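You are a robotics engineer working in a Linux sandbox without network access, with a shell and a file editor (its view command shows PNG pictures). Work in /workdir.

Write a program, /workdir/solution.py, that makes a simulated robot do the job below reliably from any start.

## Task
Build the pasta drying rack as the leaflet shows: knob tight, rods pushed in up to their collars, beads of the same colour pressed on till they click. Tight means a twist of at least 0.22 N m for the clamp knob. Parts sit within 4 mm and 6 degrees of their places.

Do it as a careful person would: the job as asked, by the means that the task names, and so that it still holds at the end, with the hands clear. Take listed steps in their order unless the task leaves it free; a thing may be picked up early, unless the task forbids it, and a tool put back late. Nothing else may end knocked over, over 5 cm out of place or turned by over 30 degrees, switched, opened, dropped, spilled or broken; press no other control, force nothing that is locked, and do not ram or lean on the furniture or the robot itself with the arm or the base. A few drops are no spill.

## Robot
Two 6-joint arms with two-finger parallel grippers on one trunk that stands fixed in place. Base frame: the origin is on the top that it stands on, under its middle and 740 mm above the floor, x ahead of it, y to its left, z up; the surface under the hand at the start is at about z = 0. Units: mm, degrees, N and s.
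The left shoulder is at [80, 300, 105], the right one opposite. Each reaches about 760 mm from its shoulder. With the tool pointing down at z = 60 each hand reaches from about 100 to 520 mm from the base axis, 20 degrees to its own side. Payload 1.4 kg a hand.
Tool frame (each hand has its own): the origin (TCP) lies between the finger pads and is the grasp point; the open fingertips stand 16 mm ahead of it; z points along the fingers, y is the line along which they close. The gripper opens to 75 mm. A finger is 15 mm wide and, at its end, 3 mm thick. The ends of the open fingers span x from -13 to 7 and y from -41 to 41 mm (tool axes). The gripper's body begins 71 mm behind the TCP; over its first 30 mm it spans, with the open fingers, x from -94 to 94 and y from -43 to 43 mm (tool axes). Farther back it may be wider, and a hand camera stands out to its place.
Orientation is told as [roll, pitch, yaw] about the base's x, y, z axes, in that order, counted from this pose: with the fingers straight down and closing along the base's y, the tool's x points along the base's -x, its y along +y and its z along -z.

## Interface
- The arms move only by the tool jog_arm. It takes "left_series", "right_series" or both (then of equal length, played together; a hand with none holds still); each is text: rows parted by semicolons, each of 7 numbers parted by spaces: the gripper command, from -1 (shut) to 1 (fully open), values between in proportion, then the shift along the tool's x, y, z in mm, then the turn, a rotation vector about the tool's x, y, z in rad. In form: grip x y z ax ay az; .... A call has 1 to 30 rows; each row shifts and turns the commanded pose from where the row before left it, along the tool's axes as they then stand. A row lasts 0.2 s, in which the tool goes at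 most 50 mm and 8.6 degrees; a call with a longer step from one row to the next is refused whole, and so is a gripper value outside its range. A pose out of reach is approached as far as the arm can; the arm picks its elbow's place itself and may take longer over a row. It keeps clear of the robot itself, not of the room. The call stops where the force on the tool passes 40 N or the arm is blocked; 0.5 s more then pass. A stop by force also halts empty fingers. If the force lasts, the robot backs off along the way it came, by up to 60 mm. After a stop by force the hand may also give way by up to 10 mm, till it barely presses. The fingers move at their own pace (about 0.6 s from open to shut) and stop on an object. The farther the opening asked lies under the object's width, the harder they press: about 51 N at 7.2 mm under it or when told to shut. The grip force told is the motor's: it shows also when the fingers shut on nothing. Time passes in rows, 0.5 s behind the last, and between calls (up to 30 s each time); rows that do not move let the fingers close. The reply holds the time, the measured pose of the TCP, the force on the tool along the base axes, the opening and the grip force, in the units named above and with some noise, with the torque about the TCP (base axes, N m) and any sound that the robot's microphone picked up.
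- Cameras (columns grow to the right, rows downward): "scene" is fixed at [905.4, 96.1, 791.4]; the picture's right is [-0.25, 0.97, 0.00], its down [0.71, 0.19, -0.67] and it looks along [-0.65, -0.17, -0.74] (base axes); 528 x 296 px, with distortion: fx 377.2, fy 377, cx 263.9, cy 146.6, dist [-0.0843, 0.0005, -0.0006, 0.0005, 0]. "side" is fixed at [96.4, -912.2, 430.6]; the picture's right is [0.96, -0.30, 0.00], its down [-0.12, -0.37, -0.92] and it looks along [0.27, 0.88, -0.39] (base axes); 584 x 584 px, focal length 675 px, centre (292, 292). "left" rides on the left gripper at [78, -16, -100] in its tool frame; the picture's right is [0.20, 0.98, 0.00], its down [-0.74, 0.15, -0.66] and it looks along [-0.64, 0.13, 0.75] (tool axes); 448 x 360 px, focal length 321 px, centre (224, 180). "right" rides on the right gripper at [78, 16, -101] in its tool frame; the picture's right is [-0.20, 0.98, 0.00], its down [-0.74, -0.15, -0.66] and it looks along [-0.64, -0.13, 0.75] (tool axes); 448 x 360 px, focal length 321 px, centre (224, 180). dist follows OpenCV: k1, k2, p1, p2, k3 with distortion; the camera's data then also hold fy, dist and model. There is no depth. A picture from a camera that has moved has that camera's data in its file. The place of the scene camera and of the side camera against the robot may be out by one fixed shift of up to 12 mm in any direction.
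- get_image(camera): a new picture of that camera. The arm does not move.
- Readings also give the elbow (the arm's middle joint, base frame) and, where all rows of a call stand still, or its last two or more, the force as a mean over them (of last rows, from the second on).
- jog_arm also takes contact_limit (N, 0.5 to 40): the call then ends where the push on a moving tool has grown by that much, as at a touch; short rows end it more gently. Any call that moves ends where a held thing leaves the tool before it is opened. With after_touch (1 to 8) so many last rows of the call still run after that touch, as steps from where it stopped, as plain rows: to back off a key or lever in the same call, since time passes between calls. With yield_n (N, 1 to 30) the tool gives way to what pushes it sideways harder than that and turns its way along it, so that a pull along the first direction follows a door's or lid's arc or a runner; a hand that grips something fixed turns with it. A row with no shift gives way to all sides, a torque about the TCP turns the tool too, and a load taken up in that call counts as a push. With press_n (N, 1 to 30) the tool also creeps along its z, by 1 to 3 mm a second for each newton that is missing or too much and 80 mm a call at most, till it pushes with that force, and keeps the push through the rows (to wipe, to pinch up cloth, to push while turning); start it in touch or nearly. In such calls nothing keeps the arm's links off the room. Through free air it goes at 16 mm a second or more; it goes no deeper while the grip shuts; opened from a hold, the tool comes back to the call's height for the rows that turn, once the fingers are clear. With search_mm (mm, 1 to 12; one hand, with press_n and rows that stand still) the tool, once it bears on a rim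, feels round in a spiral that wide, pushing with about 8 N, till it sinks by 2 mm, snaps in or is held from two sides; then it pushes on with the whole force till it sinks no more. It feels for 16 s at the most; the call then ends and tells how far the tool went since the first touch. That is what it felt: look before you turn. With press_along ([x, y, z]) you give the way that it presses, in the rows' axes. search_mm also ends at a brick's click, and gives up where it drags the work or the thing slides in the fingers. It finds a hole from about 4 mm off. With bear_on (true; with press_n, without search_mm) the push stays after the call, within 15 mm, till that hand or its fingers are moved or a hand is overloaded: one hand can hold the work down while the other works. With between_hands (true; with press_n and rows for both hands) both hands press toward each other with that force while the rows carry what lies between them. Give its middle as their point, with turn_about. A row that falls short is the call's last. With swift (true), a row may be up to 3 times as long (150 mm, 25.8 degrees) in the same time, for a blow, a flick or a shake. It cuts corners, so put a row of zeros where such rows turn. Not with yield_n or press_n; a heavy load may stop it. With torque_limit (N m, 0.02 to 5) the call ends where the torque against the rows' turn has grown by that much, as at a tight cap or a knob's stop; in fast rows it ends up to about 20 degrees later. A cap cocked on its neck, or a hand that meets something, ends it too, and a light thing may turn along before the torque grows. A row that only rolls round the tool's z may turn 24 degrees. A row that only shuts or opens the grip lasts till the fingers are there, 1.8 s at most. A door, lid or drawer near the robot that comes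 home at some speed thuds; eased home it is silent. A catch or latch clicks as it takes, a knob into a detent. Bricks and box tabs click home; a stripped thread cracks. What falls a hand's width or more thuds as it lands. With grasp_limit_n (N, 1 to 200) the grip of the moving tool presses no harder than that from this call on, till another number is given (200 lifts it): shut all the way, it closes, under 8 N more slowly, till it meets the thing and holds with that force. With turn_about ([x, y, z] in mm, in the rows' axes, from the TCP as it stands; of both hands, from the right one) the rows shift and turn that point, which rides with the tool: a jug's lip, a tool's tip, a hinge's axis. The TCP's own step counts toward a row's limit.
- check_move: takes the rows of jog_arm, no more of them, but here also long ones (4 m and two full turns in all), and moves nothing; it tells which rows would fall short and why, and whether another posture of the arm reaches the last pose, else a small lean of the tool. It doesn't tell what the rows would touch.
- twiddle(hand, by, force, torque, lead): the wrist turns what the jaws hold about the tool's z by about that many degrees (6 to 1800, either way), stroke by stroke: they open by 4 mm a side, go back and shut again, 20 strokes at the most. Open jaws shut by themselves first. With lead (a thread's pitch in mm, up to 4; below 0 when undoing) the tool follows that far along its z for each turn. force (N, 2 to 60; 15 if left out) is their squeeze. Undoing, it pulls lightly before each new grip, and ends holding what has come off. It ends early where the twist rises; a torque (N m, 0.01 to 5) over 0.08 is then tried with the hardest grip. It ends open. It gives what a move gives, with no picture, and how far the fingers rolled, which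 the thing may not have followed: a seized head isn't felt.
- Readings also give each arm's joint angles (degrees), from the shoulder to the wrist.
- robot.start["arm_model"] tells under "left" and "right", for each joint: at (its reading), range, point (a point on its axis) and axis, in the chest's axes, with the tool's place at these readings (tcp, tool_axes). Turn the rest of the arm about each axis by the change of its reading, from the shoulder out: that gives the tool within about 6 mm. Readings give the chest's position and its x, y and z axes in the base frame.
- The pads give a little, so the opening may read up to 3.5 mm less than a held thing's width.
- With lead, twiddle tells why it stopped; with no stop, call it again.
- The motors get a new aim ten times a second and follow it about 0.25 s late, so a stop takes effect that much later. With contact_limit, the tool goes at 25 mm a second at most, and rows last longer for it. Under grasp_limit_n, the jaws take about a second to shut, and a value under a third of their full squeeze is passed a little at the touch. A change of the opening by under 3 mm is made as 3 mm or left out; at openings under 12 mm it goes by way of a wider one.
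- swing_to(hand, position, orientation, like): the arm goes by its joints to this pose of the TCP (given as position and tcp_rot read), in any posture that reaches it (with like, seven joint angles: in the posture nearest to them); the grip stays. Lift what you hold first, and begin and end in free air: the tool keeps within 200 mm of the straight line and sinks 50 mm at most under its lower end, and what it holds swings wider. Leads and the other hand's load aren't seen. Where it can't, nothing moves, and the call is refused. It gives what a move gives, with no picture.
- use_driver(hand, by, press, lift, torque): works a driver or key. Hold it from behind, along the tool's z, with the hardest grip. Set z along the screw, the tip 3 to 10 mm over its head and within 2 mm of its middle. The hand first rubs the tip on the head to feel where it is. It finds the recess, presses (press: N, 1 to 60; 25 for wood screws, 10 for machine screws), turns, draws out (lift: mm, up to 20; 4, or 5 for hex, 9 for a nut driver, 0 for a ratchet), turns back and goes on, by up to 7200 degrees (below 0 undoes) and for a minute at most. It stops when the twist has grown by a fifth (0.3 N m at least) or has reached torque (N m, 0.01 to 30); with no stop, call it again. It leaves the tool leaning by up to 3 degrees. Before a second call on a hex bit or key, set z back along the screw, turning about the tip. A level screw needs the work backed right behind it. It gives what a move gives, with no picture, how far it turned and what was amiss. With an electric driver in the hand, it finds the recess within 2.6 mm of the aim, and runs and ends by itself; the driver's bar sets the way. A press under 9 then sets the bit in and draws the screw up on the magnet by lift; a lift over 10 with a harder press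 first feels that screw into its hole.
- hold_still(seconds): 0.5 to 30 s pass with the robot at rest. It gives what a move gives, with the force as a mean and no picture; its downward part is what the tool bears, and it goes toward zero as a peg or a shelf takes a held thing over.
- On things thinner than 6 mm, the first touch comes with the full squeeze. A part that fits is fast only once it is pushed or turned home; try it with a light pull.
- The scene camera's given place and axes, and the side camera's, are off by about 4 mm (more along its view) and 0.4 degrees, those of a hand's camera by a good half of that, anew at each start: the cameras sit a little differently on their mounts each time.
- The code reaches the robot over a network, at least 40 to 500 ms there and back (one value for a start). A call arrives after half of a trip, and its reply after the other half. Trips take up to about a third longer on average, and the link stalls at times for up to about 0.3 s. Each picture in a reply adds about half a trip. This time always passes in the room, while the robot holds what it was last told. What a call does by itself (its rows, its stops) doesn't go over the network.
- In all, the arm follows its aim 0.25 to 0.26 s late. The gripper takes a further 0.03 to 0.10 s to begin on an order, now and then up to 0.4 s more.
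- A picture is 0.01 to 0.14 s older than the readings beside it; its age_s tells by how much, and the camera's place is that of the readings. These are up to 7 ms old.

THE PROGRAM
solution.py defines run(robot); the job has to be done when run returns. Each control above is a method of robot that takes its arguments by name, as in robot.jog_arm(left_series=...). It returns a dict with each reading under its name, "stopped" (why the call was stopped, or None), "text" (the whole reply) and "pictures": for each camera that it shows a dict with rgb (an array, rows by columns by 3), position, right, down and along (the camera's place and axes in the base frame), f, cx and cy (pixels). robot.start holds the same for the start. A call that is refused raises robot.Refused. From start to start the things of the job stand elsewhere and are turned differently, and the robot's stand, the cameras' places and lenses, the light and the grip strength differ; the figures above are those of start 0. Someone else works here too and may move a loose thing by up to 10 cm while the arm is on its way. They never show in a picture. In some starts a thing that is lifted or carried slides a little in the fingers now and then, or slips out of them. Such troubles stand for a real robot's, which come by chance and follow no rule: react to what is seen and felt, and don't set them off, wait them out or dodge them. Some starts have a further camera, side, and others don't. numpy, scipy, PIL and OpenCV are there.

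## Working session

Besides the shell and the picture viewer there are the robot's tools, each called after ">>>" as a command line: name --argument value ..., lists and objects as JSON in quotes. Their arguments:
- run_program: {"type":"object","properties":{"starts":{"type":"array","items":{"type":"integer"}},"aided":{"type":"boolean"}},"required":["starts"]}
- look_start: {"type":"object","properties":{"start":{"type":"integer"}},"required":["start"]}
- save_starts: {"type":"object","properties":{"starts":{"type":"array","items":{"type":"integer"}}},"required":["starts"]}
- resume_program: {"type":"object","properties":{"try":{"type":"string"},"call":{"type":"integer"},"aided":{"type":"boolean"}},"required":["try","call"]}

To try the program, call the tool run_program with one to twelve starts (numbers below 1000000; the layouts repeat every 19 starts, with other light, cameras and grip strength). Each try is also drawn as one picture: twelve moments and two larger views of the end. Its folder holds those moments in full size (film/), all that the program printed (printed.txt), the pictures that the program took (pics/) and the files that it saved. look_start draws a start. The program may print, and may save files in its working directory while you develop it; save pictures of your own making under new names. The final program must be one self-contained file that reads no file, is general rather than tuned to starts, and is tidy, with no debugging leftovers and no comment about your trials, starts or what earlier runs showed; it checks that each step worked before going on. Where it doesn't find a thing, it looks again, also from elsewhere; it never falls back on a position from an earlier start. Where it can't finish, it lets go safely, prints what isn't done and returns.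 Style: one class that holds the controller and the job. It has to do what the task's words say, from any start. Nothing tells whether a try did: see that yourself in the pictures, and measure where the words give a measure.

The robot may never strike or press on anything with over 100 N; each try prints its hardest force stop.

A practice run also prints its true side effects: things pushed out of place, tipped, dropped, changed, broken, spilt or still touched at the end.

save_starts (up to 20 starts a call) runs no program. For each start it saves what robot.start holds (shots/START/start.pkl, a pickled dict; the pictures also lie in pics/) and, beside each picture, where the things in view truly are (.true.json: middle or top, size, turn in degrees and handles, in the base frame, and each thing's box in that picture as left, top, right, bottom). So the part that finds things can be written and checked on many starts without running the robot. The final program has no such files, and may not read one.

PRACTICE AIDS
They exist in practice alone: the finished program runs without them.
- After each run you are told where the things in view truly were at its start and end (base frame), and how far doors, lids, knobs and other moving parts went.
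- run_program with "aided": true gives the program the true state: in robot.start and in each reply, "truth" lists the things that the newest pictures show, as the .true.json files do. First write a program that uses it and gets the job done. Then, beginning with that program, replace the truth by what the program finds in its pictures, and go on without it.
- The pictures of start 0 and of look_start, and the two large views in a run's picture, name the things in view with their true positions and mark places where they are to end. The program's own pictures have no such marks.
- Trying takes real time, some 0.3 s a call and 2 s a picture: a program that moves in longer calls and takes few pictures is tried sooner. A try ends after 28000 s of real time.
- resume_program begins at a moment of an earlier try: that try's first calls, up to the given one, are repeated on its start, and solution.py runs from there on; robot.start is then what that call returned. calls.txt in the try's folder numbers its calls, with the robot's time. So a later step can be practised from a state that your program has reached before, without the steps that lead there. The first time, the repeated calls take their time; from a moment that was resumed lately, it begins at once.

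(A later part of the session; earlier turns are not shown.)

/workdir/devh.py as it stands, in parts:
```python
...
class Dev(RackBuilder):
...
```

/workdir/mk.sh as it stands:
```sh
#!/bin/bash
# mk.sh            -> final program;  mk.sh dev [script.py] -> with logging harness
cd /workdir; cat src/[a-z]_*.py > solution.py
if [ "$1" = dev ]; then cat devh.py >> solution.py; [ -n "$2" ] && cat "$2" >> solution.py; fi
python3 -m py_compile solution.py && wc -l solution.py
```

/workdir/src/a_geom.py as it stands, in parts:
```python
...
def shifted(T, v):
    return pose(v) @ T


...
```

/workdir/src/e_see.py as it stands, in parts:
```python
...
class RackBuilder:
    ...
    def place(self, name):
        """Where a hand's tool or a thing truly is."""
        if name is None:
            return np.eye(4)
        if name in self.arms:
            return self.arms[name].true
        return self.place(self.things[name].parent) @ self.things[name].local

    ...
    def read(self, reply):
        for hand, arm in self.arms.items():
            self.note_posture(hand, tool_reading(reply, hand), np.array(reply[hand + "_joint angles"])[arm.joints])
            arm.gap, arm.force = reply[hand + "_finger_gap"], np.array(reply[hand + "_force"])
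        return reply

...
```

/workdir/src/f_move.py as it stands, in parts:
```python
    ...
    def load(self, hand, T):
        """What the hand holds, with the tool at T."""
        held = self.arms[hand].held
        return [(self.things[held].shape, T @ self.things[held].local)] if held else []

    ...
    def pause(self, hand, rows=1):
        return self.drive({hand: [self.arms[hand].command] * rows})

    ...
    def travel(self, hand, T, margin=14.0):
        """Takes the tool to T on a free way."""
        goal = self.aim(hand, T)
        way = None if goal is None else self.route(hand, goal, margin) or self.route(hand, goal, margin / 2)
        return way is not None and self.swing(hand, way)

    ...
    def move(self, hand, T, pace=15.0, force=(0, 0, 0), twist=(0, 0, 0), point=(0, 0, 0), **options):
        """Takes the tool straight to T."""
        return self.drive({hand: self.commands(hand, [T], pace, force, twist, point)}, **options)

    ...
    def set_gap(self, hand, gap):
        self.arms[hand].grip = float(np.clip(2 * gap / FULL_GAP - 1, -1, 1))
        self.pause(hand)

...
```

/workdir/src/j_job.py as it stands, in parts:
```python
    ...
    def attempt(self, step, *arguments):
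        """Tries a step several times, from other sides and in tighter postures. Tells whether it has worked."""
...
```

```bash
cd /workdir && cat src/h_hands.py src/i_fit.py
```

```text
    # ------------------------------------------------------------ choosing grasps

    def handiest(self, hand, ways, obstacles, gap, limit):
        """Of several ways, each a list of the tool's poses, the cost and the number of the easiest under a limit."""
        best = (limit, None)
        for cost, i in sorted((strain(self.arms[hand], way[0]), i) for i, way in enumerate(ways)):
            if cost >= best[0]:
                break
            best = min(best, (cost + self.trouble(hand, ways[i], obstacles, gap), i), key=lambda choice: choice[0])
        return best

    def best_seat(self, hand, name, grasp, limit=np.inf, parent=None, obstacles=None):
        """Of the seated poses that look the same, the cost of the easiest for a part held so, and that pose."""
        seat = SEATS[name]
        parent = self.place(seat.parent) if parent is None else parent
        if obstacles is None:
            obstacles = self.obstacles(hand, [name, OTHER[hand], seat.parent, "beam", "disc"])
        seats = [seat.local @ same for same in kind_of(name).sames]
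        ways = [[parent @ shifted(local, -back * seat.way) @ grasp for back in np.linspace(0, seat.over + HOVER, 3)]
                for local in seats]
        cost, i = self.handiest(hand, ways, obstacles, width_in(name, grasp) + 6, limit)
        return (np.inf, None) if i is None else (cost, seats[i])

    def best_reach(self, hand, name, lying, grasp, limit=np.inf):
        """Of the grasps that are alike on a part that lies so, the cost of the easiest, and that grasp."""
        kind = kind_of(name)
        tools = [lying @ same @ grasp for same in kind.sames]
        ways = [[T, T @ pose(-APPROACH / 2 * Z), T @ pose(-APPROACH * Z), shifted(T, LIFT * Z)] for T in tools]
        obstacles = self.obstacles(hand, [name, OTHER[hand]])
        cost, i = self.handiest(hand, ways, obstacles, width_in(name, grasp) + kind.opening, limit)
        return (np.inf, None) if i is None else (cost, kind.sames[i] @ grasp)

    def plan_grasp(self, name):
        """The hand and the tool's pose on a part by which it is best taken from where it lies to its seat."""
        kind, best = kind_of(name), (MOST_TROUBLE, None, None)
        for (rank, grasp), hand in product(enumerate(kind.grasps), kind.hands):
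            cost = 0.7 * rank + 2 * kind.hands.index(hand)
            cost += self.best_seat(hand, name, grasp, best[0] - cost)[0]
            more, grasp = self.best_reach(hand, name, self.place(name), grasp, best[0] - cost)
            if grasp is not None:
                best = (cost + more, hand, grasp)
        return best[1:]

    def free_rests(self, name, near):
        """Poses in which a part could lie on the table or the tray clear of all else, nearest to a point first."""
        shape, others = self.things[name].shape, self.solids([name])
        spots = [spot for spot in nearest_first(grid(range(140, 540, 35), range(-400, 401, 35), 0), near)
                 if all(np.linalg.norm((spot - arm.foot)[:2]) > 150 for arm in self.arms.values())]
        for spot, rest in product(spots, [rests_of(name)[i] for i in kind_of(name).lays]):
            for turn in range(0, 360, 15) if len(rest.turns) + len(rest.twins) > 1 else [0]:
                T = flat(*spot, turn) @ rest.T
                corners = apply(T, grid(*np.array([shape.low, shape.high]).T))
                levels = {level for corner in corners for level in self.ground(corner)}
                if levels in ({0}, {TRAY_TOP}):
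                    T = shifted(T, levels.pop() * Z)
                    if all(gap_between((shape, shifted(T, 25 * Z)), body, 18) >= 18
                           and (body[0].paint == PAINTS.index("tray") or gap_between((shape, T), body, 18) >= 18)
                           for body in others):
                        yield T

    def laying_pose(self, hand, name, grasp, rest, limit):
        """The pose in which a hand that holds a part so can let go of it for it to come to a rest, or None."""
        kind, shape = kind_of(name), self.things[name].shape
        for tilt in kind.tilts:
            askew = turned(grasp, spin(grasp[:3, 1] if kind.edge is None else kind.edge, tilt), shape.centre)
            _, laid = self.best_reach(hand, name, shifted(rest, 0.2 * abs(tilt) * Z), askew, limit)
            if laid is not None:
                T = rest @ laid @ inv(grasp)
                return shifted(T, (apply(rest, shape.cloud)[:, 2].min() - apply(T, shape.cloud)[:, 2].min()) * Z)
        return None

    def takes_of(self, name):
        """The pairs of a hand and a grasp by which a part is held or can be taken where it lies, easiest first."""
        if name in self.holdings():
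            return [(self.holdings()[name], inv(self.things[name].local))]
        choices = [(*self.best_reach(hand, name, self.place(name), grasp, MOST_TROUBLE / 2), hand)
                   for hand, grasp in product(HANDS, kind_of(name).holds)]
        return [(hand, grasp) for _, grasp, hand in sorted(choices, key=lambda choice: choice[0]) if grasp is not None]

    def lay_anew(self, name, gives):
        """Lays a part down so that it can then be taken by one of the given pairs of a hand and a grasp.

        One that no hand can take even in tight postures has to be looked for anew."""
        takes = self.takes_of(name)
        self.things[name].lost |= not takes and self.guard == min(SELF_GUARDS)
        need(gives and takes, f"no hand can move the {name}")
        sides = [self.arms[hand].foot[1] for hand in (takes[0][0], kind_of(name).hands[0])]
        near = 300 * X + 0.7 * np.mean(sides) * Y
        for limit, count in ((8, 400), (MOST_TROUBLE / 2, 1500)):
            for rest in islice(self.free_rests(name, near), count):
                if any(self.best_reach(other, name, rest, give, limit)[1] is not None for other, give in gives):
                    for hand, grasp in takes[:5]:
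                        T = self.laying_pose(hand, name, grasp, rest, limit)
                        if T is not None:
                            if name not in self.holdings():
                                self.pick(hand, name, grasp)
                            return self.lay(hand, name, T, rest)
        need(False, f"there is no room to turn the {name} round")

    # ------------------------------------------------------------ handling

    def take_in_hand(self, hand, name):
        """The jaws have centred the part and squared it."""
        kind, arm, local = kind_of(name), self.arms[hand], inv(self.place(hand)) @ self.place(name)
        for axis in kind.axes:
            direction = local[:3, :3] @ axis
            square = direction * ((0, 1, 0) if abs(direction[1]) > 0.7 else (1, 0, 1))
            local = turned(local, align(direction, square), np.zeros(3))
        axes = adjoint(inv(local))
        self.put(name, hand, shifted(local, -Y * local[1, 3]), axes @ doubt((1.5, 0.3, 1.5), (0.8, 2, 0.8)) @ axes.T)
        self.things[name].freedom = axes @ doubt((6, 0.5, 6), (1.5, 8, 1.5)) @ axes.T
        arm.held, arm.width = name, arm.gap

    def see_or_lose(self, hand, name):
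        """Looks at a part. One that doesn't show where it should counts as lost, or else at first the rack under it."""
        thing, seen = self.things[name], self.look(hand, *self.rack_with(name))[name]
        thing.misses = thing.misses + 1 if seen is False else 0
        if thing.misses > 2 and name in self.fitted and name not in (SEATS[part].parent for part in self.fitted):
            self.fitted.remove(name)
            self.attach(name, None)
        if seen is False:
            self.things["base" if name in self.fitted else name].lost = True
            need(False, f"the {name} is not where it was")
        return seen

    def rack_with(self, name):
        """The things to look at along with a part."""
        return ["base", *filter(self.fitted.__contains__, ("post", "beam")), name] if name in self.fitted else [name]

    def grip(self, hand, name, grasp):
        """Goes to a part and shuts the jaws on it."""
        arm, width = self.arms[hand], width_in(name, grasp)
        self.make_room(hand, self.place(name))
        self.set_gap(hand, width + kind_of(name).opening)
        need(self.travel(hand, self.place(name) @ grasp @ pose(-APPROACH * Z)), f"there is no way to the {name}")
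        for back in (18, 0):
            self.see_or_lose(hand, name)
            self.weigh(hand)
            self.move(hand, self.place(name) @ grasp @ pose(-back * Z), 8)
        self.settle(hand, self.place(name) @ grasp, within=1.3)
        self.set_gap(hand, 0)
        if abs(arm.gap - width + 1) > 3.5:
            self.set_gap(hand, width + kind_of(name).opening)
            self.move(hand, self.place(hand) @ pose(-APPROACH * Z), 10)
            self.see_or_lose(hand, name)
            self.things[name].lost = name not in self.fitted
            need(False, f"the jaws missed the {name}")
        self.take_in_hand(hand, name)

    def pick(self, hand, name, grasp):
        self.grip(hand, name, grasp)
        self.move(hand, shifted(self.place(hand), LIFT * Z), 8)
        self.look(hand)

    def let_go(self, hand, opening):
        """Ends any push, opens the jaws so much wider and draws the tool back along the fingers."""
        arm = self.arms[hand]
        arm.held = None
        self.move(hand, self.place(hand))
        self.set_gap(hand, arm.gap + opening)
        self.move(hand, self.place(hand) @ pose(-45 * Z), 10)

    def tool_for(self, name, T):
        """Where the tool must be for the part in its jaws to be at T."""
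        return T @ inv(self.things[name].local)

    def lay(self, hand, name, T, rest):
        """Sets a part down at T and lets it come to its rest."""
        self.make_room(hand, T)
        need(self.travel(hand, self.tool_for(name, shifted(T, LIFT * Z))), f"there is no way to lay the {name} down")
        self.look(hand)
        self.move(hand, self.tool_for(name, shifted(T, 4 * Z)), 8)
        self.weigh(hand)
        self.move(hand, self.tool_for(name, shifted(T, -2 * Z)), 3)
        self.put_lying(name, rest, 4, 3)
        self.let_go(hand, kind_of(name).opening)
        self.see_or_lose(hand, name)

    def fetch(self, name):
        """Gets a part into a hand that can take it to its seat; where no hand can, it is laid down anew first."""
        kind, hand = kind_of(name), self.holdings().get(name)
        if hand and self.best_seat(hand, name, inv(self.things[name].local))[0] < MOST_TROUBLE:
            return hand
        self.locate(name)
        if hand or self.plan_grasp(name)[0] is None:
            gives = list(product(kind.hands, kind.grasps))
            costs = np.array([self.best_seat(other, name, grasp)[0] for other, grasp in gives])
            self.lay_anew(name, list(compress(gives, costs < np.clip(costs.min() + 3, 9, MOST_TROUBLE / 2))))
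        hand, grasp = self.plan_grasp(name)
        need(hand, f"no hand can take the {name}")
        self.pick(hand, name, grasp)
        return hand

    # ------------------------------------------------------------ fitting a part

    def off_seat(self, name):
        """Where a part's tip is against its seat, in its parent's axes."""
        seat = SEATS[name]
        return apply(inv(self.place(seat.parent)) @ self.place(name), seat.tip) - apply(seat.local, seat.tip)

    def short_of_seat(self, name):
        return -self.off_seat(name) @ SEATS[name].way

    def near_seat(self, name, short, aside):
        off_line = np.linalg.norm(np.cross(self.off_seat(name), SEATS[name].way))
        return self.short_of_seat(name) < short and off_line < aside

    def way_in(self, name):
        """The direction in which a part goes to its seat."""
        return self.place(SEATS[name].parent)[:3, :3] @ SEATS[name].way

    def leave_in(self, name, short=0.0):
        """Notes that a part sits on its parent, so far short of its seat, and may slide there."""
        seat = SEATS[name]
        self.fitted.add(name)
        self.put(name, seat.parent, shifted(seat.local, -short * seat.way), kind_of(name).play)
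        self.things[name].freedom = doubt(20 * np.abs(seat.way), 0)

    def renew_rack(self, but=None):
        """Finds the base if it is lost, and sets the estimates back: the base's level, post and beam in their seats."""
        self.locate("base")
        self.loosen("base", doubt(1, (1, 1, 0.5)))
        T = self.place("base")
        self.expect("base", None, flat(*T[:2, 3], 0, yaw_of(T)), doubt((50, 50, 0.2), (0.05, 0.05, 50)))
        for name in self.fitted & {"post", "beam"} - {but}:
            yaw = np.clip(yaw_of(self.things[name].local), -3, 3)
            self.put(name, SEATS[name].parent, SEATS[name].local @ flat(0, 0, 0, yaw), kind_of(name).play)
            self.things[name].freedom = doubt(0, 0)

    def allow_for_play(self):
        """Work on the rods rocks the rack and turns the beam in its play."""
        if "knob" in self.fitted:
            self.loosen("base", doubt((0.4, 0.4, 0.1), (0.4, 0.4, 0.2)))
            self.loosen("beam", doubt(0.1, (0.1, 0.1, 0.8)))

    def tool_at(self, name, local, back, aside=0):
        """The tool's pose with its part a length back from the seat."""
        seat = SEATS[name]
        return self.tool_for(name, self.place(seat.parent) @ shifted(local, aside - back * seat.way))

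    def bring(self, name):
        """Takes a part to just before its seat. Gives the hand, and the seat as it suits that hand."""
        self.renew_rack()
        hand = self.fetch(name)
        self.make_room(hand)
        _, local = self.best_seat(hand, name, inv(self.things[name].local))
        need(local is not None and self.travel(hand, self.tool_at(name, local, SEATS[name].over + HOVER)),
             f"there is no way to the seat of the {name}")
        return hand, local

    def take_hold(self, name, better=()):
        """Takes hold of a part in its hole, by one of the better grasps if it can. Gives the hand and the seat."""
        kind, seat = kind_of(name), SEATS[name]
        choices = [(*self.best_reach(hand, name, self.place(name), grasp), hand, 0.7 * rank)
                   for (rank, grasp), hand in product(enumerate([*better, *kind.grasps]), kind.hands)]
        _, grasp, hand, _ = min(choices, key=lambda choice: choice[0] + choice[3])
        need(grasp is not None, f"the {name} is out of reach")
        self.allow_for_play()
        self.grip(hand, name, grasp)
        self.expect(name, seat.parent, shifted(seat.local, -self.short_of_seat(name) * seat.way),
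                    doubt(0.5 + 20 * np.abs(seat.way), 1 + 50 * np.abs(seat.way)))
        return hand, seat.local

    def watch(self, hand, name, local):
        """Posts the other hand's camera where it sees the parent while the part goes in."""
        seat, extra = SEATS[name], []
        for back in np.linspace(0, seat.over, 3):
            T = self.tool_at(name, local, back)
            q = self.aim(hand, T)
            extra += self.load(hand, T) + ([] if q is None else self.bodies(hand, q))
        points, distance, toward, lean = seat.watch
        toward *= np.sign(self.arms[hand].foot[1])
        self.go_see(OTHER[hand], apply(self.place(seat.parent), points), distance, toward, lean, 125, extra)

    def sight(self, hand, name):
        """Looks at a held part and its parent with both hands' cameras. The beam may stand in for the parent."""
        parent = SEATS[name].parent
        self.allow_for_play()
        seen = [self.look(eye, *self.rack_with(parent), name) for eye in (OTHER[hand], hand)]
        if not any(view.get(other) for view in seen for other in {parent} | self.fitted & {"beam"}):
            self.things["base"].lost = True
            need(False, f"the {parent} is not where it was")
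        if not any(view[name] for view in seen):
            need(name not in self.fitted and self.find_in_hand(hand, name), f"the {name} does not show in the fingers")
            need(False, f"the {name} slid in the fingers")

    def advance(self, hand, name, local, probe, aside):
        """Takes a part in as deep as the probe. Tells whether it has kept up with the hand's command."""
        back = SEATS[name].depth - probe
        self.move(hand, self.tool_at(name, local, back, aside), 3 if probe < 30 else 6)
        if self.short_of_seat(name) < back + 4.5 and probe < 30 and back:
            self.sight(hand, name)
        return self.short_of_seat(name) < back + 4.5

    def line_up(self, hand, name, local, aside):
        """Takes a held part's tip to just before its hole, or so far aside of that."""
        seat = SEATS[name]
        self.sight(hand, name)
        self.weigh(hand)
        for _ in range(3):
            self.move(hand, self.tool_at(name, local, seat.depth + 3.5, aside), 4)
            self.weigh(hand)
            if np.linalg.norm(np.cross(seat.way, self.off_seat(name) - aside)) < 1.2:
                break

    def enter(self, hand, name, local):
        """Finds the way in for a held part: straight on, or else by rubbing it on the rim, here and there."""
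        seat = SEATS[name]
        if seat.over > seat.depth:
            self.sight(hand, name)
            self.move(hand, self.tool_at(name, local, seat.depth + 10), 6)
        for attempt, aside in enumerate([0, 0, 0, *3 * ring(seat.way, 4)]):
            self.line_up(hand, name, local, aside)
            if attempt:
                self.move(hand, self.tool_at(name, local, seat.depth, aside), 3)
                self.rub(hand, name, 2 if seat.way[2] else 1.5, 2.5)
                aside = self.off_seat(name) + self.short_of_seat(name) * seat.way
            if self.advance(hand, name, local, seat.probes[0], aside) and self.near_seat(name, seat.depth, 7):
                tip, along = adjoint(pose(seat.tip)), np.abs(seat.way @ local[:3, :3])
                self.expect(name, seat.parent, shifted(local, -self.short_of_seat(name) * seat.way),
                            tip @ doubt(0.7 + 50 * along, 50) @ tip.T)
                return
            self.move(hand, self.tool_at(name, local, seat.depth + 9, aside), 5)
        need(False, f"the {name} found no way in")

    def rub(self, hand, name, force, reach=0.0):
        """Presses a caught part on lightly and sweeps its tip to and fro, in ever new directions, so that it slips in.

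        The sweeps just overcome the friction and go on by the reach; meanwhile the part wiggles about its way."""
        arm, way = self.arms[hand], self.way_in(name)
        tip, (first, second), poses = apply(self.things[name].local, SEATS[name].tip), ring(way, 4)[:2], []
        for turn in np.r_[0, np.linspace(0, np.pi, 57)]:
            side = np.sin(8 * turn) * (np.cos(turn) * first + np.sin(turn) * second)
            arm.push = flex(arm, arm.q, force * (way + 1.1 * side), point=tip)
            wiggle = spin(way, SEATS[name].wiggle * np.sin(19 * turn))
            T = turned(chain(arm, arm.q + arm.sag + arm.push)[0], wiggle, apply(arm.reading, tip))
            poses.append(shifted(T, reach * side))
        self.drive({hand: poses})
        self.loosen("base", doubt((1.5, 1.5, 0), (0, 0, 0.7)))

    def work_in(self, hand, name, local):
        """Takes an entered part on, stage by stage. Where it catches or binds, it is eased back and lined up anew."""
        seat = SEATS[name]
        for before, probe in zip(seat.probes, seat.probes[1:]):
            caught, attempt = probe < 30, 0
            while self.short_of_seat(name) > seat.depth - probe and not self.advance(hand, name, local, probe, 0):
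                attempt += 1
                need(attempt < 8, f"the {name} is stuck in its hole")
                back = seat.depth - before + 2 if caught else self.short_of_seat(name) + 2
                aside = self.random.normal(size=2) @ ring(seat.way, 4)[:2] * 0.3 * (attempt - 1)
                self.move(hand, self.tool_at(name, local, back, aside), 4)
                if attempt % 2 == 0 or not caught:
                    self.sight(hand, name)
                    self.move(hand, self.tool_at(name, local, back, aside), 4)
                if caught:
                    self.weigh(hand)
                    self.move(hand, self.tool_at(name, local, back - 3, aside), 3)
                    self.rub(hand, name, min(1 + 0.25 * attempt, 2))

    def insert(self, name):
        """Gets a part into its hole, as deep as it goes without a push. Gives the hand and the seat."""
        entered = name in self.fitted
        hand, local = self.take_hold(name) if entered else self.bring(name)
        self.watch(hand, name, local)
        if not entered:
            self.enter(hand, name, local)
        self.work_in(hand, name, local)
        return hand, local

    def push_home(self, hand, local):
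        """Pushes the part in a hand home, checks that it is, and lets go."""
        name = self.arms[hand].held
        for more in (0, 1, 2):
            self.move(hand, self.tool_at(name, local, 0), 5, (SEATS[name].force + more) * self.way_in(name))
            self.sight(hand, name)
            if self.short_of_seat(name) < 2:
                break
        need(self.short_of_seat(name) < 3, f"the {name} did not go home")
        self.release(hand)

    def release(self, hand, short=0.0):
        """Lets go of a part that sits so far short of its seat."""
        name = self.arms[hand].held
        self.leave_in(name, short)
        self.let_go(hand, kind_of(name).opening)

    def is_home(self, name):
        """Looks whether a fitted part sits in its seat."""
        self.renew_rack(name)
        self.allow_for_play()
        self.loosen(name, doubt(3 * np.abs(SEATS[name].way), 0))
        for hand in kind_of(name).hands:
            self.make_room(hand)
            if self.go_see(hand, apply(self.place(name), -20 * SEATS[name].way), 240, None, 20):
                if self.see_or_lose(hand, name):
                    return self.short_of_seat(name) < 3
        need(False, f"the {name} can't be seen in its seat")

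    def fit(self, name):
        if name not in self.fitted or not self.is_home(name):
            self.push_home(*self.insert(name))

    def draw_off(self, hand, name):
        """Draws a part back from its seat in short steps, which keep the pull light. Tells whether it came."""
        stalls = 0
        while self.short_of_seat(name) < SEATS[name].over + HOVER - 5 and stalls < 3:
            before = self.short_of_seat(name)
            self.move(hand, shifted(self.place(hand), -10 * self.way_in(name)), 5)
            stalls += self.short_of_seat(name) < before + 4
        return stalls < 3

    def recover(self):
        """After a failed attempt: ends any push, draws a loose part off its seat and takes the hands off the rack."""
        self.drive({hand: self.commands(hand, [self.place(hand)], 10) for hand in HANDS})
        for name, hand in self.holdings().items():
            seat = SEATS[name]
            if name not in self.fitted and self.near_seat(name, seat.over + 5, 25):
                deep = self.near_seat(name, min(seat.stays, seat.depth - 3), 6)
                if deep or not self.draw_off(hand, name) and seat.stays > 0:
                    self.fitted.add(name)
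        for hand, arm in self.arms.items():
            if arm.held in self.fitted:
                self.release(hand, max(self.short_of_seat(arm.held), 0))
            elif not arm.held and self.clearance(hand, arm.q, self.solids(), 8) < 8:
                self.let_go(hand, 18 * (arm.grip == -1))
```

```bash
cd /workdir && cat src/j_job.py src/z_run.py devh.py chk42.py
```

```text
    # ------------------------------------------------------------ the job

    def rack_trouble(self, base, hands, limit):
        """How awkward the rest of the job is with the base at a pose and one of the hands for the beam.

        Over the limit it counts as infinite."""
        obstacles = [self.body(name) for name in ("leaflet", "mast") if self.known(name)]
        post = base @ SEATS["post"].local
        beam, total = post @ SEATS["beam"].local, 0
        parents = {"red rod": beam, "red bead": beam @ SEATS["red rod"].local, "blue rod": beam,
                   "blue bead": beam @ SEATS["blue rod"].local, "beam": post}
        for name, parent in parents.items():
            kind, least = kind_of(name), limit - total
            for (rank, grasp), hand in product(enumerate(kind.grasps), hands if name == "beam" else kind.hands):
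                cost, _ = self.best_seat(hand, name, grasp, least - 0.7 * rank, parent, obstacles)
                least = min(least, cost + 0.7 * rank)
            total += least
            if total >= limit - 1e-6:
                return np.inf
        return total

    def slide_way(self, goal):
        """Poses of the base, from where it is to a goal, along which it touches nothing; or None."""
        start, shape = self.place("base"), self.things["base"].shape
        others = self.solids(["base", *self.fitted])

        def room(T):
            return min(gap_between((shape, shifted(T, -2 * Z)), body, 10) for body in others)

        least = min(room(start), 6) - 0.5
        for corner in (blend(start, goal, 0.5), pose(goal[:3, 3], start[:3, :3]), pose(start[:3, 3], goal[:3, :3])):
            way = paced([start, corner, goal], 15)
            if room(goal) > 7 and all(room(T) > least for T in way):
                return way
        return None

    def best_base_way(self):
        """The way to a place where both hands can work on the rack; empty if the base is well enough where it is."""
        start, hands = self.place("base"), {hand for hand, _ in self.takes_of("beam")} or HANDS
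        if np.isfinite(self.rack_trouble(start, hands, GOOD_RACK)):
            return []
        goals = [flat(x, y, 0, yaw) for x, y, yaw in grid(range(230, 400, 20), range(-90, 31, 20), range(-10, 26, 7))]
        best = (3 * GOOD_RACK, [])
        for effort, i in sorted((size_of(offset(start, goal)) @ (0.03, 0.05), i) for i, goal in enumerate(goals)):
            if effort + EASIEST_RACK > best[0]:
                break
            way = self.slide_way(goals[i])
            if way:
                best = min(best, (effort + self.rack_trouble(goals[i], hands, best[0] - effort), way),
                           key=lambda choice: choice[0])
        return best[1]

    def drag_base(self, way):
        """Takes the post and slides the base along as much of a way as one grasp allows."""
        kind, post, best = kind_of("post"), self.things["post"].local, (0, 0, None, None)
        for hand, same, (rank, grasp) in product(HANDS, kind.sames, enumerate(kind.grasps)):
            obstacles, cost, count = self.obstacles(hand, ["post", "base", OTHER[hand]]), 0, 0
            if self.trouble(hand, [self.place("post") @ same @ grasp @ pose(-APPROACH * Z)], obstacles, 60) < 8:
                for T in way:
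                    cost = max(cost, strain(self.arms[hand], T @ post @ same @ grasp)
                               + self.trouble(hand, [T @ post @ same @ grasp], obstacles, 60))
                    if cost > 8:
                        break
                    count += 1
            best = max(best, (count, -cost - rank, hand, same @ grasp), key=lambda choice: choice[:2])
        count, _, hand, grasp = best
        need(count, "no hand can move the base")
        self.grip(hand, "post", grasp)
        held = inv(self.place("base")) @ self.place(hand)
        for first in range(0, count, 4):
            part = way[first:min(first + 4, count)]
            step = part[-1][:3, 3] - (self.place(hand) @ inv(held))[:3, 3]
            force = DRAG_FORCE * unit(step * (1, 1, 0)) * min(np.linalg.norm(step) / 20, 1) * (first + 4 < count)
            self.drive({hand: self.commands(hand, [T @ held for T in part], 8, force, point=inv(held)[:3, 3])})
        T = self.place(hand) @ inv(held)
        self.put_lying("base", flat(*T[:2, 3], 0, yaw_of(T)), 4, 3)
        self.release(hand)
        self.see_or_lose(hand, "post")

    def place_base(self):
        """Slides the base, if need be, till its length points away from the robot and there is room round it."""
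        for _ in range(4):
            self.locate("base")
            if abs(wrap(yaw_of(self.place("base")) - 10)) > 90:
                self.put_lying("base", self.place("base") @ flat(0, 0, 0, 180), 2, 1)
            way = self.best_base_way()
            if not way or (size_of(offset(way[0], way[-1])) < (15, 6)).all():
                return
            self.drag_base(way)

    def fit_beam(self):
        if "beam" not in self.fitted and "beam" not in self.holdings():
            self.locate("beam")
            self.place_base()
        self.fit("beam")

    def start_knob(self):
        """Sets the knob on the stud."""
        if "knob" not in self.fitted:
            hand, local = self.insert("knob")
            self.move(hand, self.tool_at("knob", local, KNOB_TRAVEL), 5, -SEATS["knob"].force * Z)
            self.release(hand, KNOB_TRAVEL)

    def knob_tool(self, yaw):
        return flat(*self.place("knob")[:3, 3], yaw) @ kind_of("knob").grasps[0]

    def knob_stroke(self):
        """The hand with the widest stroke on the knob, and the stroke's compass directions, clockwise."""
        strokes = []
        for hand, arm in self.arms.items():
            obstacles = self.obstacles(hand, [OTHER[hand], "post", "disc", "knob"])
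            yaws = bearing(arm, self.place("knob")[:3, 3]) + np.arange(55, -56, -10)
            free = [self.trouble(hand, [self.knob_tool(yaw)], obstacles, 50) < 3 for yaw in yaws]
            stretches = groupby(zip(yaws, free), lambda entry: entry[1])
            strokes += [(hand, [yaw for yaw, _ in stretch]) for good, stretch in stretches if good]
        need(strokes, "no hand can turn the knob")
        return max(strokes, key=lambda stroke: len(stroke[1]))

    def twist_on_knob(self, hand, reply):
        lever = (self.place(hand) - self.place("knob"))[:3, 3] / 1000
        return reply[hand + "_moment"][2] + np.cross(lever, self.arms[hand].force)[2]

    def swivel(self, hand, yaw, pace=45.0, force=(0, 0, 0), **options):
        """Turns the tool about the knob's axis to a compass direction."""
        turns = yaw + np.linspace(wrap(heading_of(self.place(hand)) - yaw), 0, 12)
        return self.drive({hand: self.commands(hand, [self.knob_tool(turn) for turn in turns], pace, force)}, **options)

    def wring(self, hand, yaws):
        """Turns the knob on in small steps, through one stroke at the most. Tells whether it is tight."""
        for yaw in np.arange(yaws[0] - 4, yaws[-1], -4):
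            reply = self.move(hand, self.knob_tool(yaw), 20, -5 * Z)
            if self.twist_on_knob(hand, reply) > TIGHT and self.twist_on_knob(hand, self.pause(hand, 3)) > TIGHT:
                return True
        return False

    def tighten_knob(self):
        """Turns the knob down stroke by stroke, and from the first resistance on in small steps till it is tight."""
        self.start_knob()
        self.renew_rack()
        hand, yaws = self.knob_stroke()
        knob, middle, snug, tight = self.things["knob"], np.mean(yaws), False, False
        self.make_room(hand)
        self.set_gap(hand, 48)
        need(self.travel(hand, self.knob_tool(middle) @ pose(-40 * Z)), "there is no way to the knob")
        for stroke in range(45):
            if stroke % 4 == 0 or snug:
                self.loosen("knob", doubt((0, 0, 0.7), 0))
                self.see_or_lose(hand, "knob")
            self.weigh(hand)
            if stroke == 0:
                self.move(hand, self.knob_tool(middle), 10)
            self.swivel(hand, yaws[0])
            self.settle(hand, self.knob_tool(yaws[0]), within=1.5, tries=1)
            self.set_gap(hand, 0)
            need(abs(self.arms[hand].gap - kind_of("knob").widths[0]) < 3, "the jaws missed the knob")
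            if snug:
                tight = self.wring(hand, yaws)
            else:
                snug = not self.swivel(hand, yaws[-1], 40, -3 * Z * (stroke < 5), torque_limit=0.3)["done"]
            sunk = wrap(yaws[0] - heading_of(self.place(hand))) / 360 * KNOB_PITCH
            knob.local = shifted(knob.local, -min(sunk, max(self.short_of_seat("knob"), 0)) * Z)
            if snug or stroke < 5:
                self.move(hand, self.place(hand))
            self.set_gap(hand, 48)
            if tight:
                break
        self.swivel(hand, middle)
        self.move(hand, self.place(hand) @ pose(-40 * Z), 10)
        need(tight, "the knob does not get tight")
        need(self.is_home("knob"), "the knob is stuck above the disc")

    def press_bead(self, name, rod):
        """Presses the bead and its rod together, one in each hand, harder and harder till it clicks.

        Where no click is heard, the bead must bear a light pull."""
        way, tools = self.place(rod)[:3, 1], {hand: self.place(hand) for hand in HANDS}
        points = {"left": self.things[name].local[:3, 3], "right": np.zeros(3)}
        for force in (3, 7, *range(11, SEATS[name].force + 1, 3), -4):
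            reply = self.drive({hand: self.commands(hand, [tools[hand]], 5, sign * force * way, point=points[hand])
                                for hand, sign in (("left", -1), ("right", 1))})
            if re.search("click|snap", str(reply.get("heard"))) or force < 0 and self.near_seat(name, 2, 3):
                self.fitted.add(name)
            strayed = max(size_of(offset(tools[hand], self.place(hand)))[0] for hand in HANDS) > 18
            if name in self.fitted or strayed or not (reply["done"] or "blocked" in str(reply["stopped"])):
                break
        self.drive({hand: self.commands(hand, [tools[hand] if force > 0 else self.place(hand)], 8) for hand in HANDS})
        need(name in self.fitted, f"the {name} did not click")

    def fit_bead(self, name):
        rod = SEATS[name].parent
        if name not in self.fitted:
            hand, local = self.bring(name)
            steady = self.take_hold(rod, STEADYING)
            self.enter(hand, name, local)
            self.press_bead(name, rod)
            self.release(hand)
            self.push_home(*steady)

    def put_down(self):
        """Lays down whatever the hands still hold; it then has to be looked for anew."""
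        for name in self.holdings():
            self.lay_anew(name, list(product(HANDS, kind_of(name).holds)))
            self.things[name].lost = True

    def give_up(self):
        self.recover()
        self.put_down()

    def attempt(self, step, *arguments):
        """Tries a step several times, from other sides and in tighter postures. Tells whether it has worked."""
        for count, self.swerve in enumerate((0, 0, 20, -20, 35, -35, 10, -10, 0, 25)):
            self.guard = SELF_GUARDS[count > 1]
            try:
                if count:
                    self.recover()
                if count in (3, 6):
                    self.put_down()
                step(*arguments)
                return True
            except Exception as error:
                print("Trouble:", error)
        return False

    def build(self):
        rods, beads = ([f"{colour} {kind}" for colour in COLOURS] for kind in ("rod", "bead"))
        steps = [("finding the parts", self.survey), ("post", self.fit, "post"), ("beam", self.fit_beam),
                 ("disc", self.fit, "disc"), ("knob", self.start_knob), ("tightening the knob", self.tighten_knob),
                 *((rod, self.fit, rod) for rod in rods), *((bead, self.fit_bead, bead) for bead in beads),
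                 *((f"last check of the {rod}", self.fit, rod) for rod in rods)]
        while steps and self.attempt(*steps[0][1:]):
            del steps[0]
        if steps:
            print("Not done:", ", ".join(step[0] for step in steps))
            self.attempt(self.give_up)
        for hand in HANDS:
            self.attempt(self.park, hand)


def run(robot):
    RackBuilder(robot).build()


# ======================= DEV HARNESS =======================
import pickle, time, traceback, os
np.set_printoptions(linewidth=200, suppress=True, precision=2)
class Rec:
    def __init__(s, robot, n0=0):
        s.r = robot; s.start = robot.start; s.Refused = robot.Refused; s.calls = []; s.n = n0; s.truth = {}; s.t = 0; s.see(robot.start)
    def see(s, r):
        tr = r.get('truth') or []
        if isinstance(tr, dict): tr = tr['things']
        for t in tr: s.truth[t['name']] = dict(t, n=s.n)
        s.t = r.get('time', s.t)
    def __getattr__(s, k):
        f = getattr(s.r, k)
        def call(**kw):
            r = f(**kw); s.n += 1; s.see(r); s.calls.append((s.n, k, kw, dict(r))); return r
        return call
LOG = None
def say(*a):
    global LOG
    if LOG is None: LOG = open('log.txt', 'w')
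    print(*a, file=LOG, flush=True)
def fmt(T): return '%s y%.1f t%.1f' % (T[:3, 3].round(1), yaw_of(T), angle(T[:3, 2], Z))
_fit = fit_edges; FITS = []
def fit_edges(*a, **k):
    f = _fit(*a, **k); FITS.append(f); return f
class Dev(RackBuilder):
    marks = {}
    def picture(s, hand):
        v = super().picture(hand); v.n = s.robot.n; say('#%d t%.0f PIC %s' % (v.n, s.robot.t, hand)); return v
    def track(s, view, name, *a, **k):
        FITS.clear(); T0 = inv(view.T) @ s.place(name); W0 = s.place(name); r = super().track(view, name, *a, **k)
        F = [f for f in FITS if f]
        if F:
            f = max(F, key=lambda f: f.match * f.count ** .3); o = offset(W0, f.T)
            s.marks.setdefault(getattr(view, 'n', 0), []).append((name, r, f.edges.pixels.astype(np.float32), f.support.astype(np.float32)))
            if name not in ('tray', 'holder') or not r or np.abs(o[:3]).max() > 2:
                say('    %-12s %s m%.2f n%d d%s %s -> %s' % (name, r, f.match, f.count, o[:3].round(1), np.degrees(o[3:]).round(1), fmt(s.place(name))))
        return r
    def judge(s, views, name, T, give):
        r = super().judge(views, name, T, give); s.worths.append((round(float(r[0]), 2), T[:3, 3].round().astype(int).tolist(), round(yaw_of(T)), round(angle(T[:3, 2], Z)))); return r
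    def advance(s, hand, name, local, probe, aside):
        a = s.off_seat(name); r = super().advance(hand, name, local, probe, aside); say('   ADV', name, probe, r, 'aside', np.round(aside + np.zeros(3), 1), 'from', a.round(1), 'to', s.off_seat(name).round(1)); return r
    def rub(s, hand, name, force, reach=0):
        a = s.off_seat(name); super().rub(hand, name, force, reach); say('   RUB', name, force, 'from', a.round(1), 'to', s.off_seat(name).round(1))
    def lay_anew(s, name, gives):
        t = time.process_time(); say('   LAY ANEW', name); super().lay_anew(name, gives); say('   LAID', name, fmt(s.place(name)), 'cpu %.0f' % (time.process_time() - t))
    def find(s, view, name, *a, **k):
        t = time.time(); s.worths = []; r = super().find(view, name, *a, **k); say('   find', name, r, '%.1fs' % (time.time() - t), sorted(s.worths)[::-1][:4]); return r
    def drive(s, ways, **o):
        p0 = {h: s.arms[h].true[:3, 3] for h in ways}; r = super().drive(ways, **o)
        known = ('time', 'left', 'right', 'chest')
        extra = [l[:110] for l in r['text'].split('\n') if not l.startswith(known) or 'reach' in l or ' hand' in l]
        for h, poses in ways.items():
            a = s.arms[h]
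            say('#%d t%.0f %s %dr %s d%s at%s dq%s F%s M%s g%.1f %s' % (s.robot.n, s.robot.t, h[0], len(poses), {k: np.round(v, 2).tolist() for k, v in o.items()} or '', (a.true[:3, 3] - p0[h]).round(1), a.true[:3, 3].round(1),
                (s.aimed(h) - a.q).round(1), a.force, r[h + '_moment'], a.gap, ' | '.join(extra)))
        return r
    def truth(s, *names):
        for k, v in s.robot.truth.items():
            if any(all(w in k for w in n.split()) for n in names) and 'holder' not in k: say('      TRUTH', k, v['centre'], 'yaw', v['yaw'], 'tilt', v['tilt'], v['foot_top_z'], '@%d' % v['n'])
    def attempt(s, step, *a):
        tag = '_'.join([step.__name__, *map(str, a)])
        if step.__name__ == 'fit' and 'red bead' in s.fitted: tag = 'check_' + a[0]
        if tag in s.__dict__.setdefault('passed', []): return True
        s.mark(tag); say('=== STEP', tag, 't%.0f cpu%.0f' % (s.robot.t, time.process_time()), time.strftime('%H:%M:%S')); r = super().attempt(step, *a)
        say('=== END', tag, r); s.compare(); s.dump()
        if r: s.passed.append(tag)
        if tag == STOP: raise SystemExit
        return r
    def recover(s):
        say('=== RECOVER'); s.compare(); return super().recover()
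    def compare(s):
        o = []
        for k, v in s.robot.truth.items():
            if k in TRUE_NAMES and v['n'] > s.__dict__.get('compared', -1) and s.things[TRUE_NAMES[k]].local is not None:
                n = TRUE_NAMES[k]; e = apply(s.place(n), s.things[n].shape.centre)
                key = (v['centre'], v['yaw'], v['tilt'])
                if s.__dict__.setdefault('told', {}).get(n) != key or np.abs(e - v['centre']).max() > 3.5:
                    o.append('%s %s y%.0f t%.0f e%s' % (n, np.round(v['centre']).astype(int), v['yaw'], v['tilt'], (e - v['centre']).round().astype(int)))
                s.told[n] = key
        s.compared = s.robot.n; say('      TRUTH', ' | '.join(o))
    def mark(s, tag):
        if not CKS: return
        d = {k: v for k, v in s.__dict__.items() if k != 'robot'}
        pickle.dump((s.robot.n, d), open('ck_%s.pkl' % tag.replace(' ', '_'), 'wb')); say('=== CHECKPOINT', tag, s.robot.n)
    def dump(s):
        for c in s.robot.calls:
            for p in c[3].get('pictures', {}).values():
                if 'rgb' in p and not KEEP: p['jpg'] = cv2.imencode('.jpg', p.pop('rgb'), [1, 95])[1]
        pickle.dump(dict(start=s.robot.start, calls=s.robot.calls, marks=s.marks), open('log.pkl', 'wb'))
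def upgrade(c):
    c.__dict__.setdefault("guard", 26); c.__dict__.setdefault("swerve", 0)
    for a in c.arms.values():
        a.__dict__.setdefault('width', 0)
        for l in a.links: l.guard = ARM_GUARD
    c.__dict__.setdefault('fitted', set())
    for n, t in c.things.items():
        w = n.split(); f = globals().get(w[-1] + '_shape')
        if f: t.shape = f(*w[:-1])
        elif w[-1] == 'fingers': t.shape = finger_outline()
        t.shape.__dict__.setdefault('guard', 0); t.shape.__dict__.setdefault('leeway', .3); t.shape.__dict__.setdefault('bored', False); t.__dict__.setdefault('misses', 0)
def run(robot):
    if RESUME:
        n, d = pickle.load(open(RESUME, 'rb')); c = Dev.__new__(Dev); c.__dict__.update(d); c.robot = Rec(robot, n)
        if 'left_position' in robot.start: c.read(robot.start)
        c.marks = {}; upgrade(c)
    else: c = Dev(Rec(robot))
    try: script(c)
    except BaseException: say(traceback.format_exc()); print(traceback.format_exc()[-700:])
    c.dump(); print('calls', c.robot.n, 'pics', sum(k[1] == 'get_image' for k in c.robot.calls), 'cpu %.0f' % time.process_time())
KEEP = False; RESUME = None; CKS = True; STOP = None
TRUE_NAMES = {'pasta rack base': 'base', 'pasta rack post': 'post', 'pasta rack beam': 'beam', 'clamp disc': 'disc', 'clamp knob': 'knob',
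              **{c + ' drying rod': c + ' rod' for c in HOLES}, **{c + ' end bead': c + ' bead' for c in HOLES}}
_need = need
def need(condition, complaint):
    if not condition: say('!!! FAIL', complaint)
    _need(condition, complaint)
def script(c): c.build()
import numpy as np
D={138:((312,-36,-85),[(225,-44),(271,-40),(355,-33),(400,-30)],[(214,75),(259,78),(345,85),(393,89)]),
139:((387,0,-95),[(300,7),(345,3),(429,-5),(475,-9)],[(310,126),(355,122),(439,114),(487,109)]),
140:((365,19,-98),[(277,31),(324,25),(407,13),(452,6)],[(294,149),(341,143),(422,131),(471,124)]),
143:((278,11,-83),[(190,-1),(236,5),(319,16),(365,21)],[(175,118),(221,123),(304,134),(350,140)]),
144:((370,-91,-88),[(282,-95),(329,-93),(412,-89),(458,-87)],[(275,24),(324,26),(407,30),(456,32)]),
145:((348,-32,-88),[(261,-35),(307,-34),(390,-31),(436,-29)],[(255,84),(303,85),(386,88),(432,90)]),
146:((305,-78,-93),[(216,-75),(262,-77),(346,-80),(392,-83)],[(222,44),(268,42),(352,39),(401,36)]),
148:((273,-34,-78),[(187,-52),(232,-43),(314,-25),(360,-16)],[(161,64),(207,74),(290,91),(337,101)]),
150:((284,12,-89),[(196,10),(243,11),(326,13),(372,14)],[(193,129),(240,130),(322,132),(371,133)]),
151:((295,-84,-100),[(208,-68),(253,-77),(336,-92),(381,-101)],[(230,49),(273,41),(359,25),(402,16)]),
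153:((310,-75,-107),[(226,-50),(270,-63),(350,-87),(395,-101)],[(260,64),(305,51),(383,27),(432,13)]),
154:((263,-71,-95),[(175,-63),(221,-68),(305,-75),(350,-79)],[(186,55),(231,51),(316,44),(363,40)])}
for s,(b,r,e) in D.items():
    a=np.radians(b[2]+90); R=np.array([[np.cos(a),np.sin(a)],[-np.sin(a),np.cos(a)]])
    rl=(np.array(r)-b[:2])@R.T; el=(np.array(e)-b[:2])@R.T
    print(s,'rod max off %.1f'%np.linalg.norm(rl-np.c_[[-88,-42,42,88],[0]*4],axis=1).max(),'bead-rod',np.round(np.linalg.norm(np.array(e)-r,axis=1),1),'bead side',np.round(el[:,0]-[-88,-42,42,88],1))
```

```bash
cd /workdir && cat > s45.py <<'EOF'
CKS = False
STATE = dict(done=False, looks=0)
_bring = Dev.bring
def bring(s, name):
    hand, local = _bring(s, name)
    key = round(s.robot.start['left_position'][0])
    which, shift, gap = VARIANTS[key % len(VARIANTS)] if key not in FIXED else FIXED[key]
    if name == which and not STATE['done']:
        STATE['done'] = True
        print('staged', key, which, shift, gap, 'hand', hand)
        if name == 'post':
            s.move(hand, shifted(s.place(hand), shift), 8)
        else:
            for k in (1, .8, .6, -1, -.8):
                if s.travel(hand, shifted(s.place(hand), np.array(shift) * (k, k, 1))): break
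        s.set_gap(hand, s.arms[hand].gap + gap); s.set_gap(hand, 0); s.pause(hand, 3)
    return hand, local
Dev.bring = bring
_look_for = Dev.look_for
def look_for(s, name, spot):
    STATE['looks'] += 1
    return STATE['looks'] < 7 and _look_for(s, name, spot)
Dev.look_for = look_for
FIXED = {}
VARIANTS = [('beam', (0, 85, 0), 12), ('beam', (0, 45, 10), 12), ('beam', (0, 130, 20), 12), ('post', (6, 30, 30), 12), ('beam', (60, 100, 0), 12)]
def script(c):
    c.attempt(c.survey); ok = c.attempt(c.fit, 'post'); print('post', ok)
    if ok and not STATE['done']: print('beam', c.attempt(c.fit_beam))
EOF
./mk.sh dev s45.py; python3 - <<'EOF'
import pickle,glob
for r in ('044',):
    for f in sorted(glob.glob('runs/%s/*/log.pkl'%r)+glob.glob('runs/%s*/*/log.pkl'%r)):
        d=pickle.load(open(f,'rb')); print(f, d['start']['left_position'])
EOF
ls runs | tail -3; ls shots | head -50
```

```text
2488 solution.py
044_start139
044_start140
044_start480019
0
1
10
11
12
13
14
15
16
17
18
2
3
4
5
6
7
8
9
```

```bash
cd /workdir && ls runs/044_start139; python3 - <<'EOF'
import pickle,glob
for f in sorted(glob.glob('runs/044*/**/log.pkl',recursive=True)):
    d=pickle.load(open(f,'rb')); print(f, d['start']['left_position'])
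for n in range(19):
    d=pickle.load(open('shots/%d/start.pkl'%n,'rb')); k=round(d['left_position'][0]); print(n,k,k%5, end=' | ')
EOF
cat runs/044_start139/printed.txt | head -20
```

```text
calls.txt
film
film.png
log.pkl
log.txt
pics
printed.txt
solution.py
runs/044_start138/log.pkl [304.6, 297.0, 129.8]
runs/044_start139/log.pkl [387.3, 220.4, 125.8]
runs/044_start140/log.pkl [396.2, 296.9, 134.2]
runs/044_start480019/log.pkl [396.8, 299.4, 116.4]
0 306 1 | 1 387 2 | 2 298 3 | 3 397 2 | 4 398 3 | 5 305 0 | 6 387 2 | 7 396 1 | 8 397 2 | 9 396 1 | 10 387 2 | 11 388 3 | 12 307 2 | 13 304 4 | 14 392 2 | 15 397 2 | 16 396 1 | 17 387 2 | 18 388 3 | staged 22 30 5 hand left grasp [  0.   0. 116.] 25 gap 25.5
Trouble: the post slipped out of the fingers
Trouble: the post is nowhere to be seen
Trouble: the post is nowhere to be seen
Trouble: the post is nowhere to be seen
Trouble: the post is nowhere to be seen
Trouble: the post is nowhere to be seen
Trouble: the post is nowhere to be seen
Trouble: the post is nowhere to be seen
Trouble: the post is nowhere to be seen
Trouble: the post is nowhere to be seen
post False
calls 75 pics 26 cpu 295
```

```bash
cd /workdir && python3 - <<'EOF'
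s=open('s45.py').read()
s=s.replace("key = round(s.robot.start['left_position'][0])","key = round(s.robot.start['left_position'][0])")
s=s.replace("FIXED = {}","FIXED = {387: ('post', (30, 0, 22), 5), 306: VARS[0], 298: VARS[1], 305: VARS[2], 396: VARS[4], 388: VARS[0]}")
s=s.replace("VARIANTS = [","VARS = VARIANTS = [")
l=s.split('\n'); i=[k for k,x in enumerate(l) if x.startswith('FIXED')][0]; l[i],l[i+1]=l[i+1],l[i]
open('s45.py','w').write('\n'.join(l))
EOF
tail -8 s45.py; ./mk.sh dev s45.py
```

```text
    STATE['looks'] += 1
    return STATE['looks'] < 7 and _look_for(s, name, spot)
Dev.look_for = look_for
VARS = VARIANTS = [('beam', (0, 85, 0), 12), ('beam', (0, 45, 10), 12), ('beam', (0, 130, 20), 12), ('post', (6, 30, 30), 12), ('beam', (60, 100, 0), 12)]
FIXED = {387: ('post', (30, 0, 22), 5), 306: VARS[0], 298: VARS[1], 305: VARS[2], 396: VARS[4], 388: VARS[0]}
def script(c):
    c.attempt(c.survey); ok = c.attempt(c.fit, 'post'); print('post', ok)
    if ok and not STATE['done']: print('beam', c.attempt(c.fit_beam))
2488 solution.py
```

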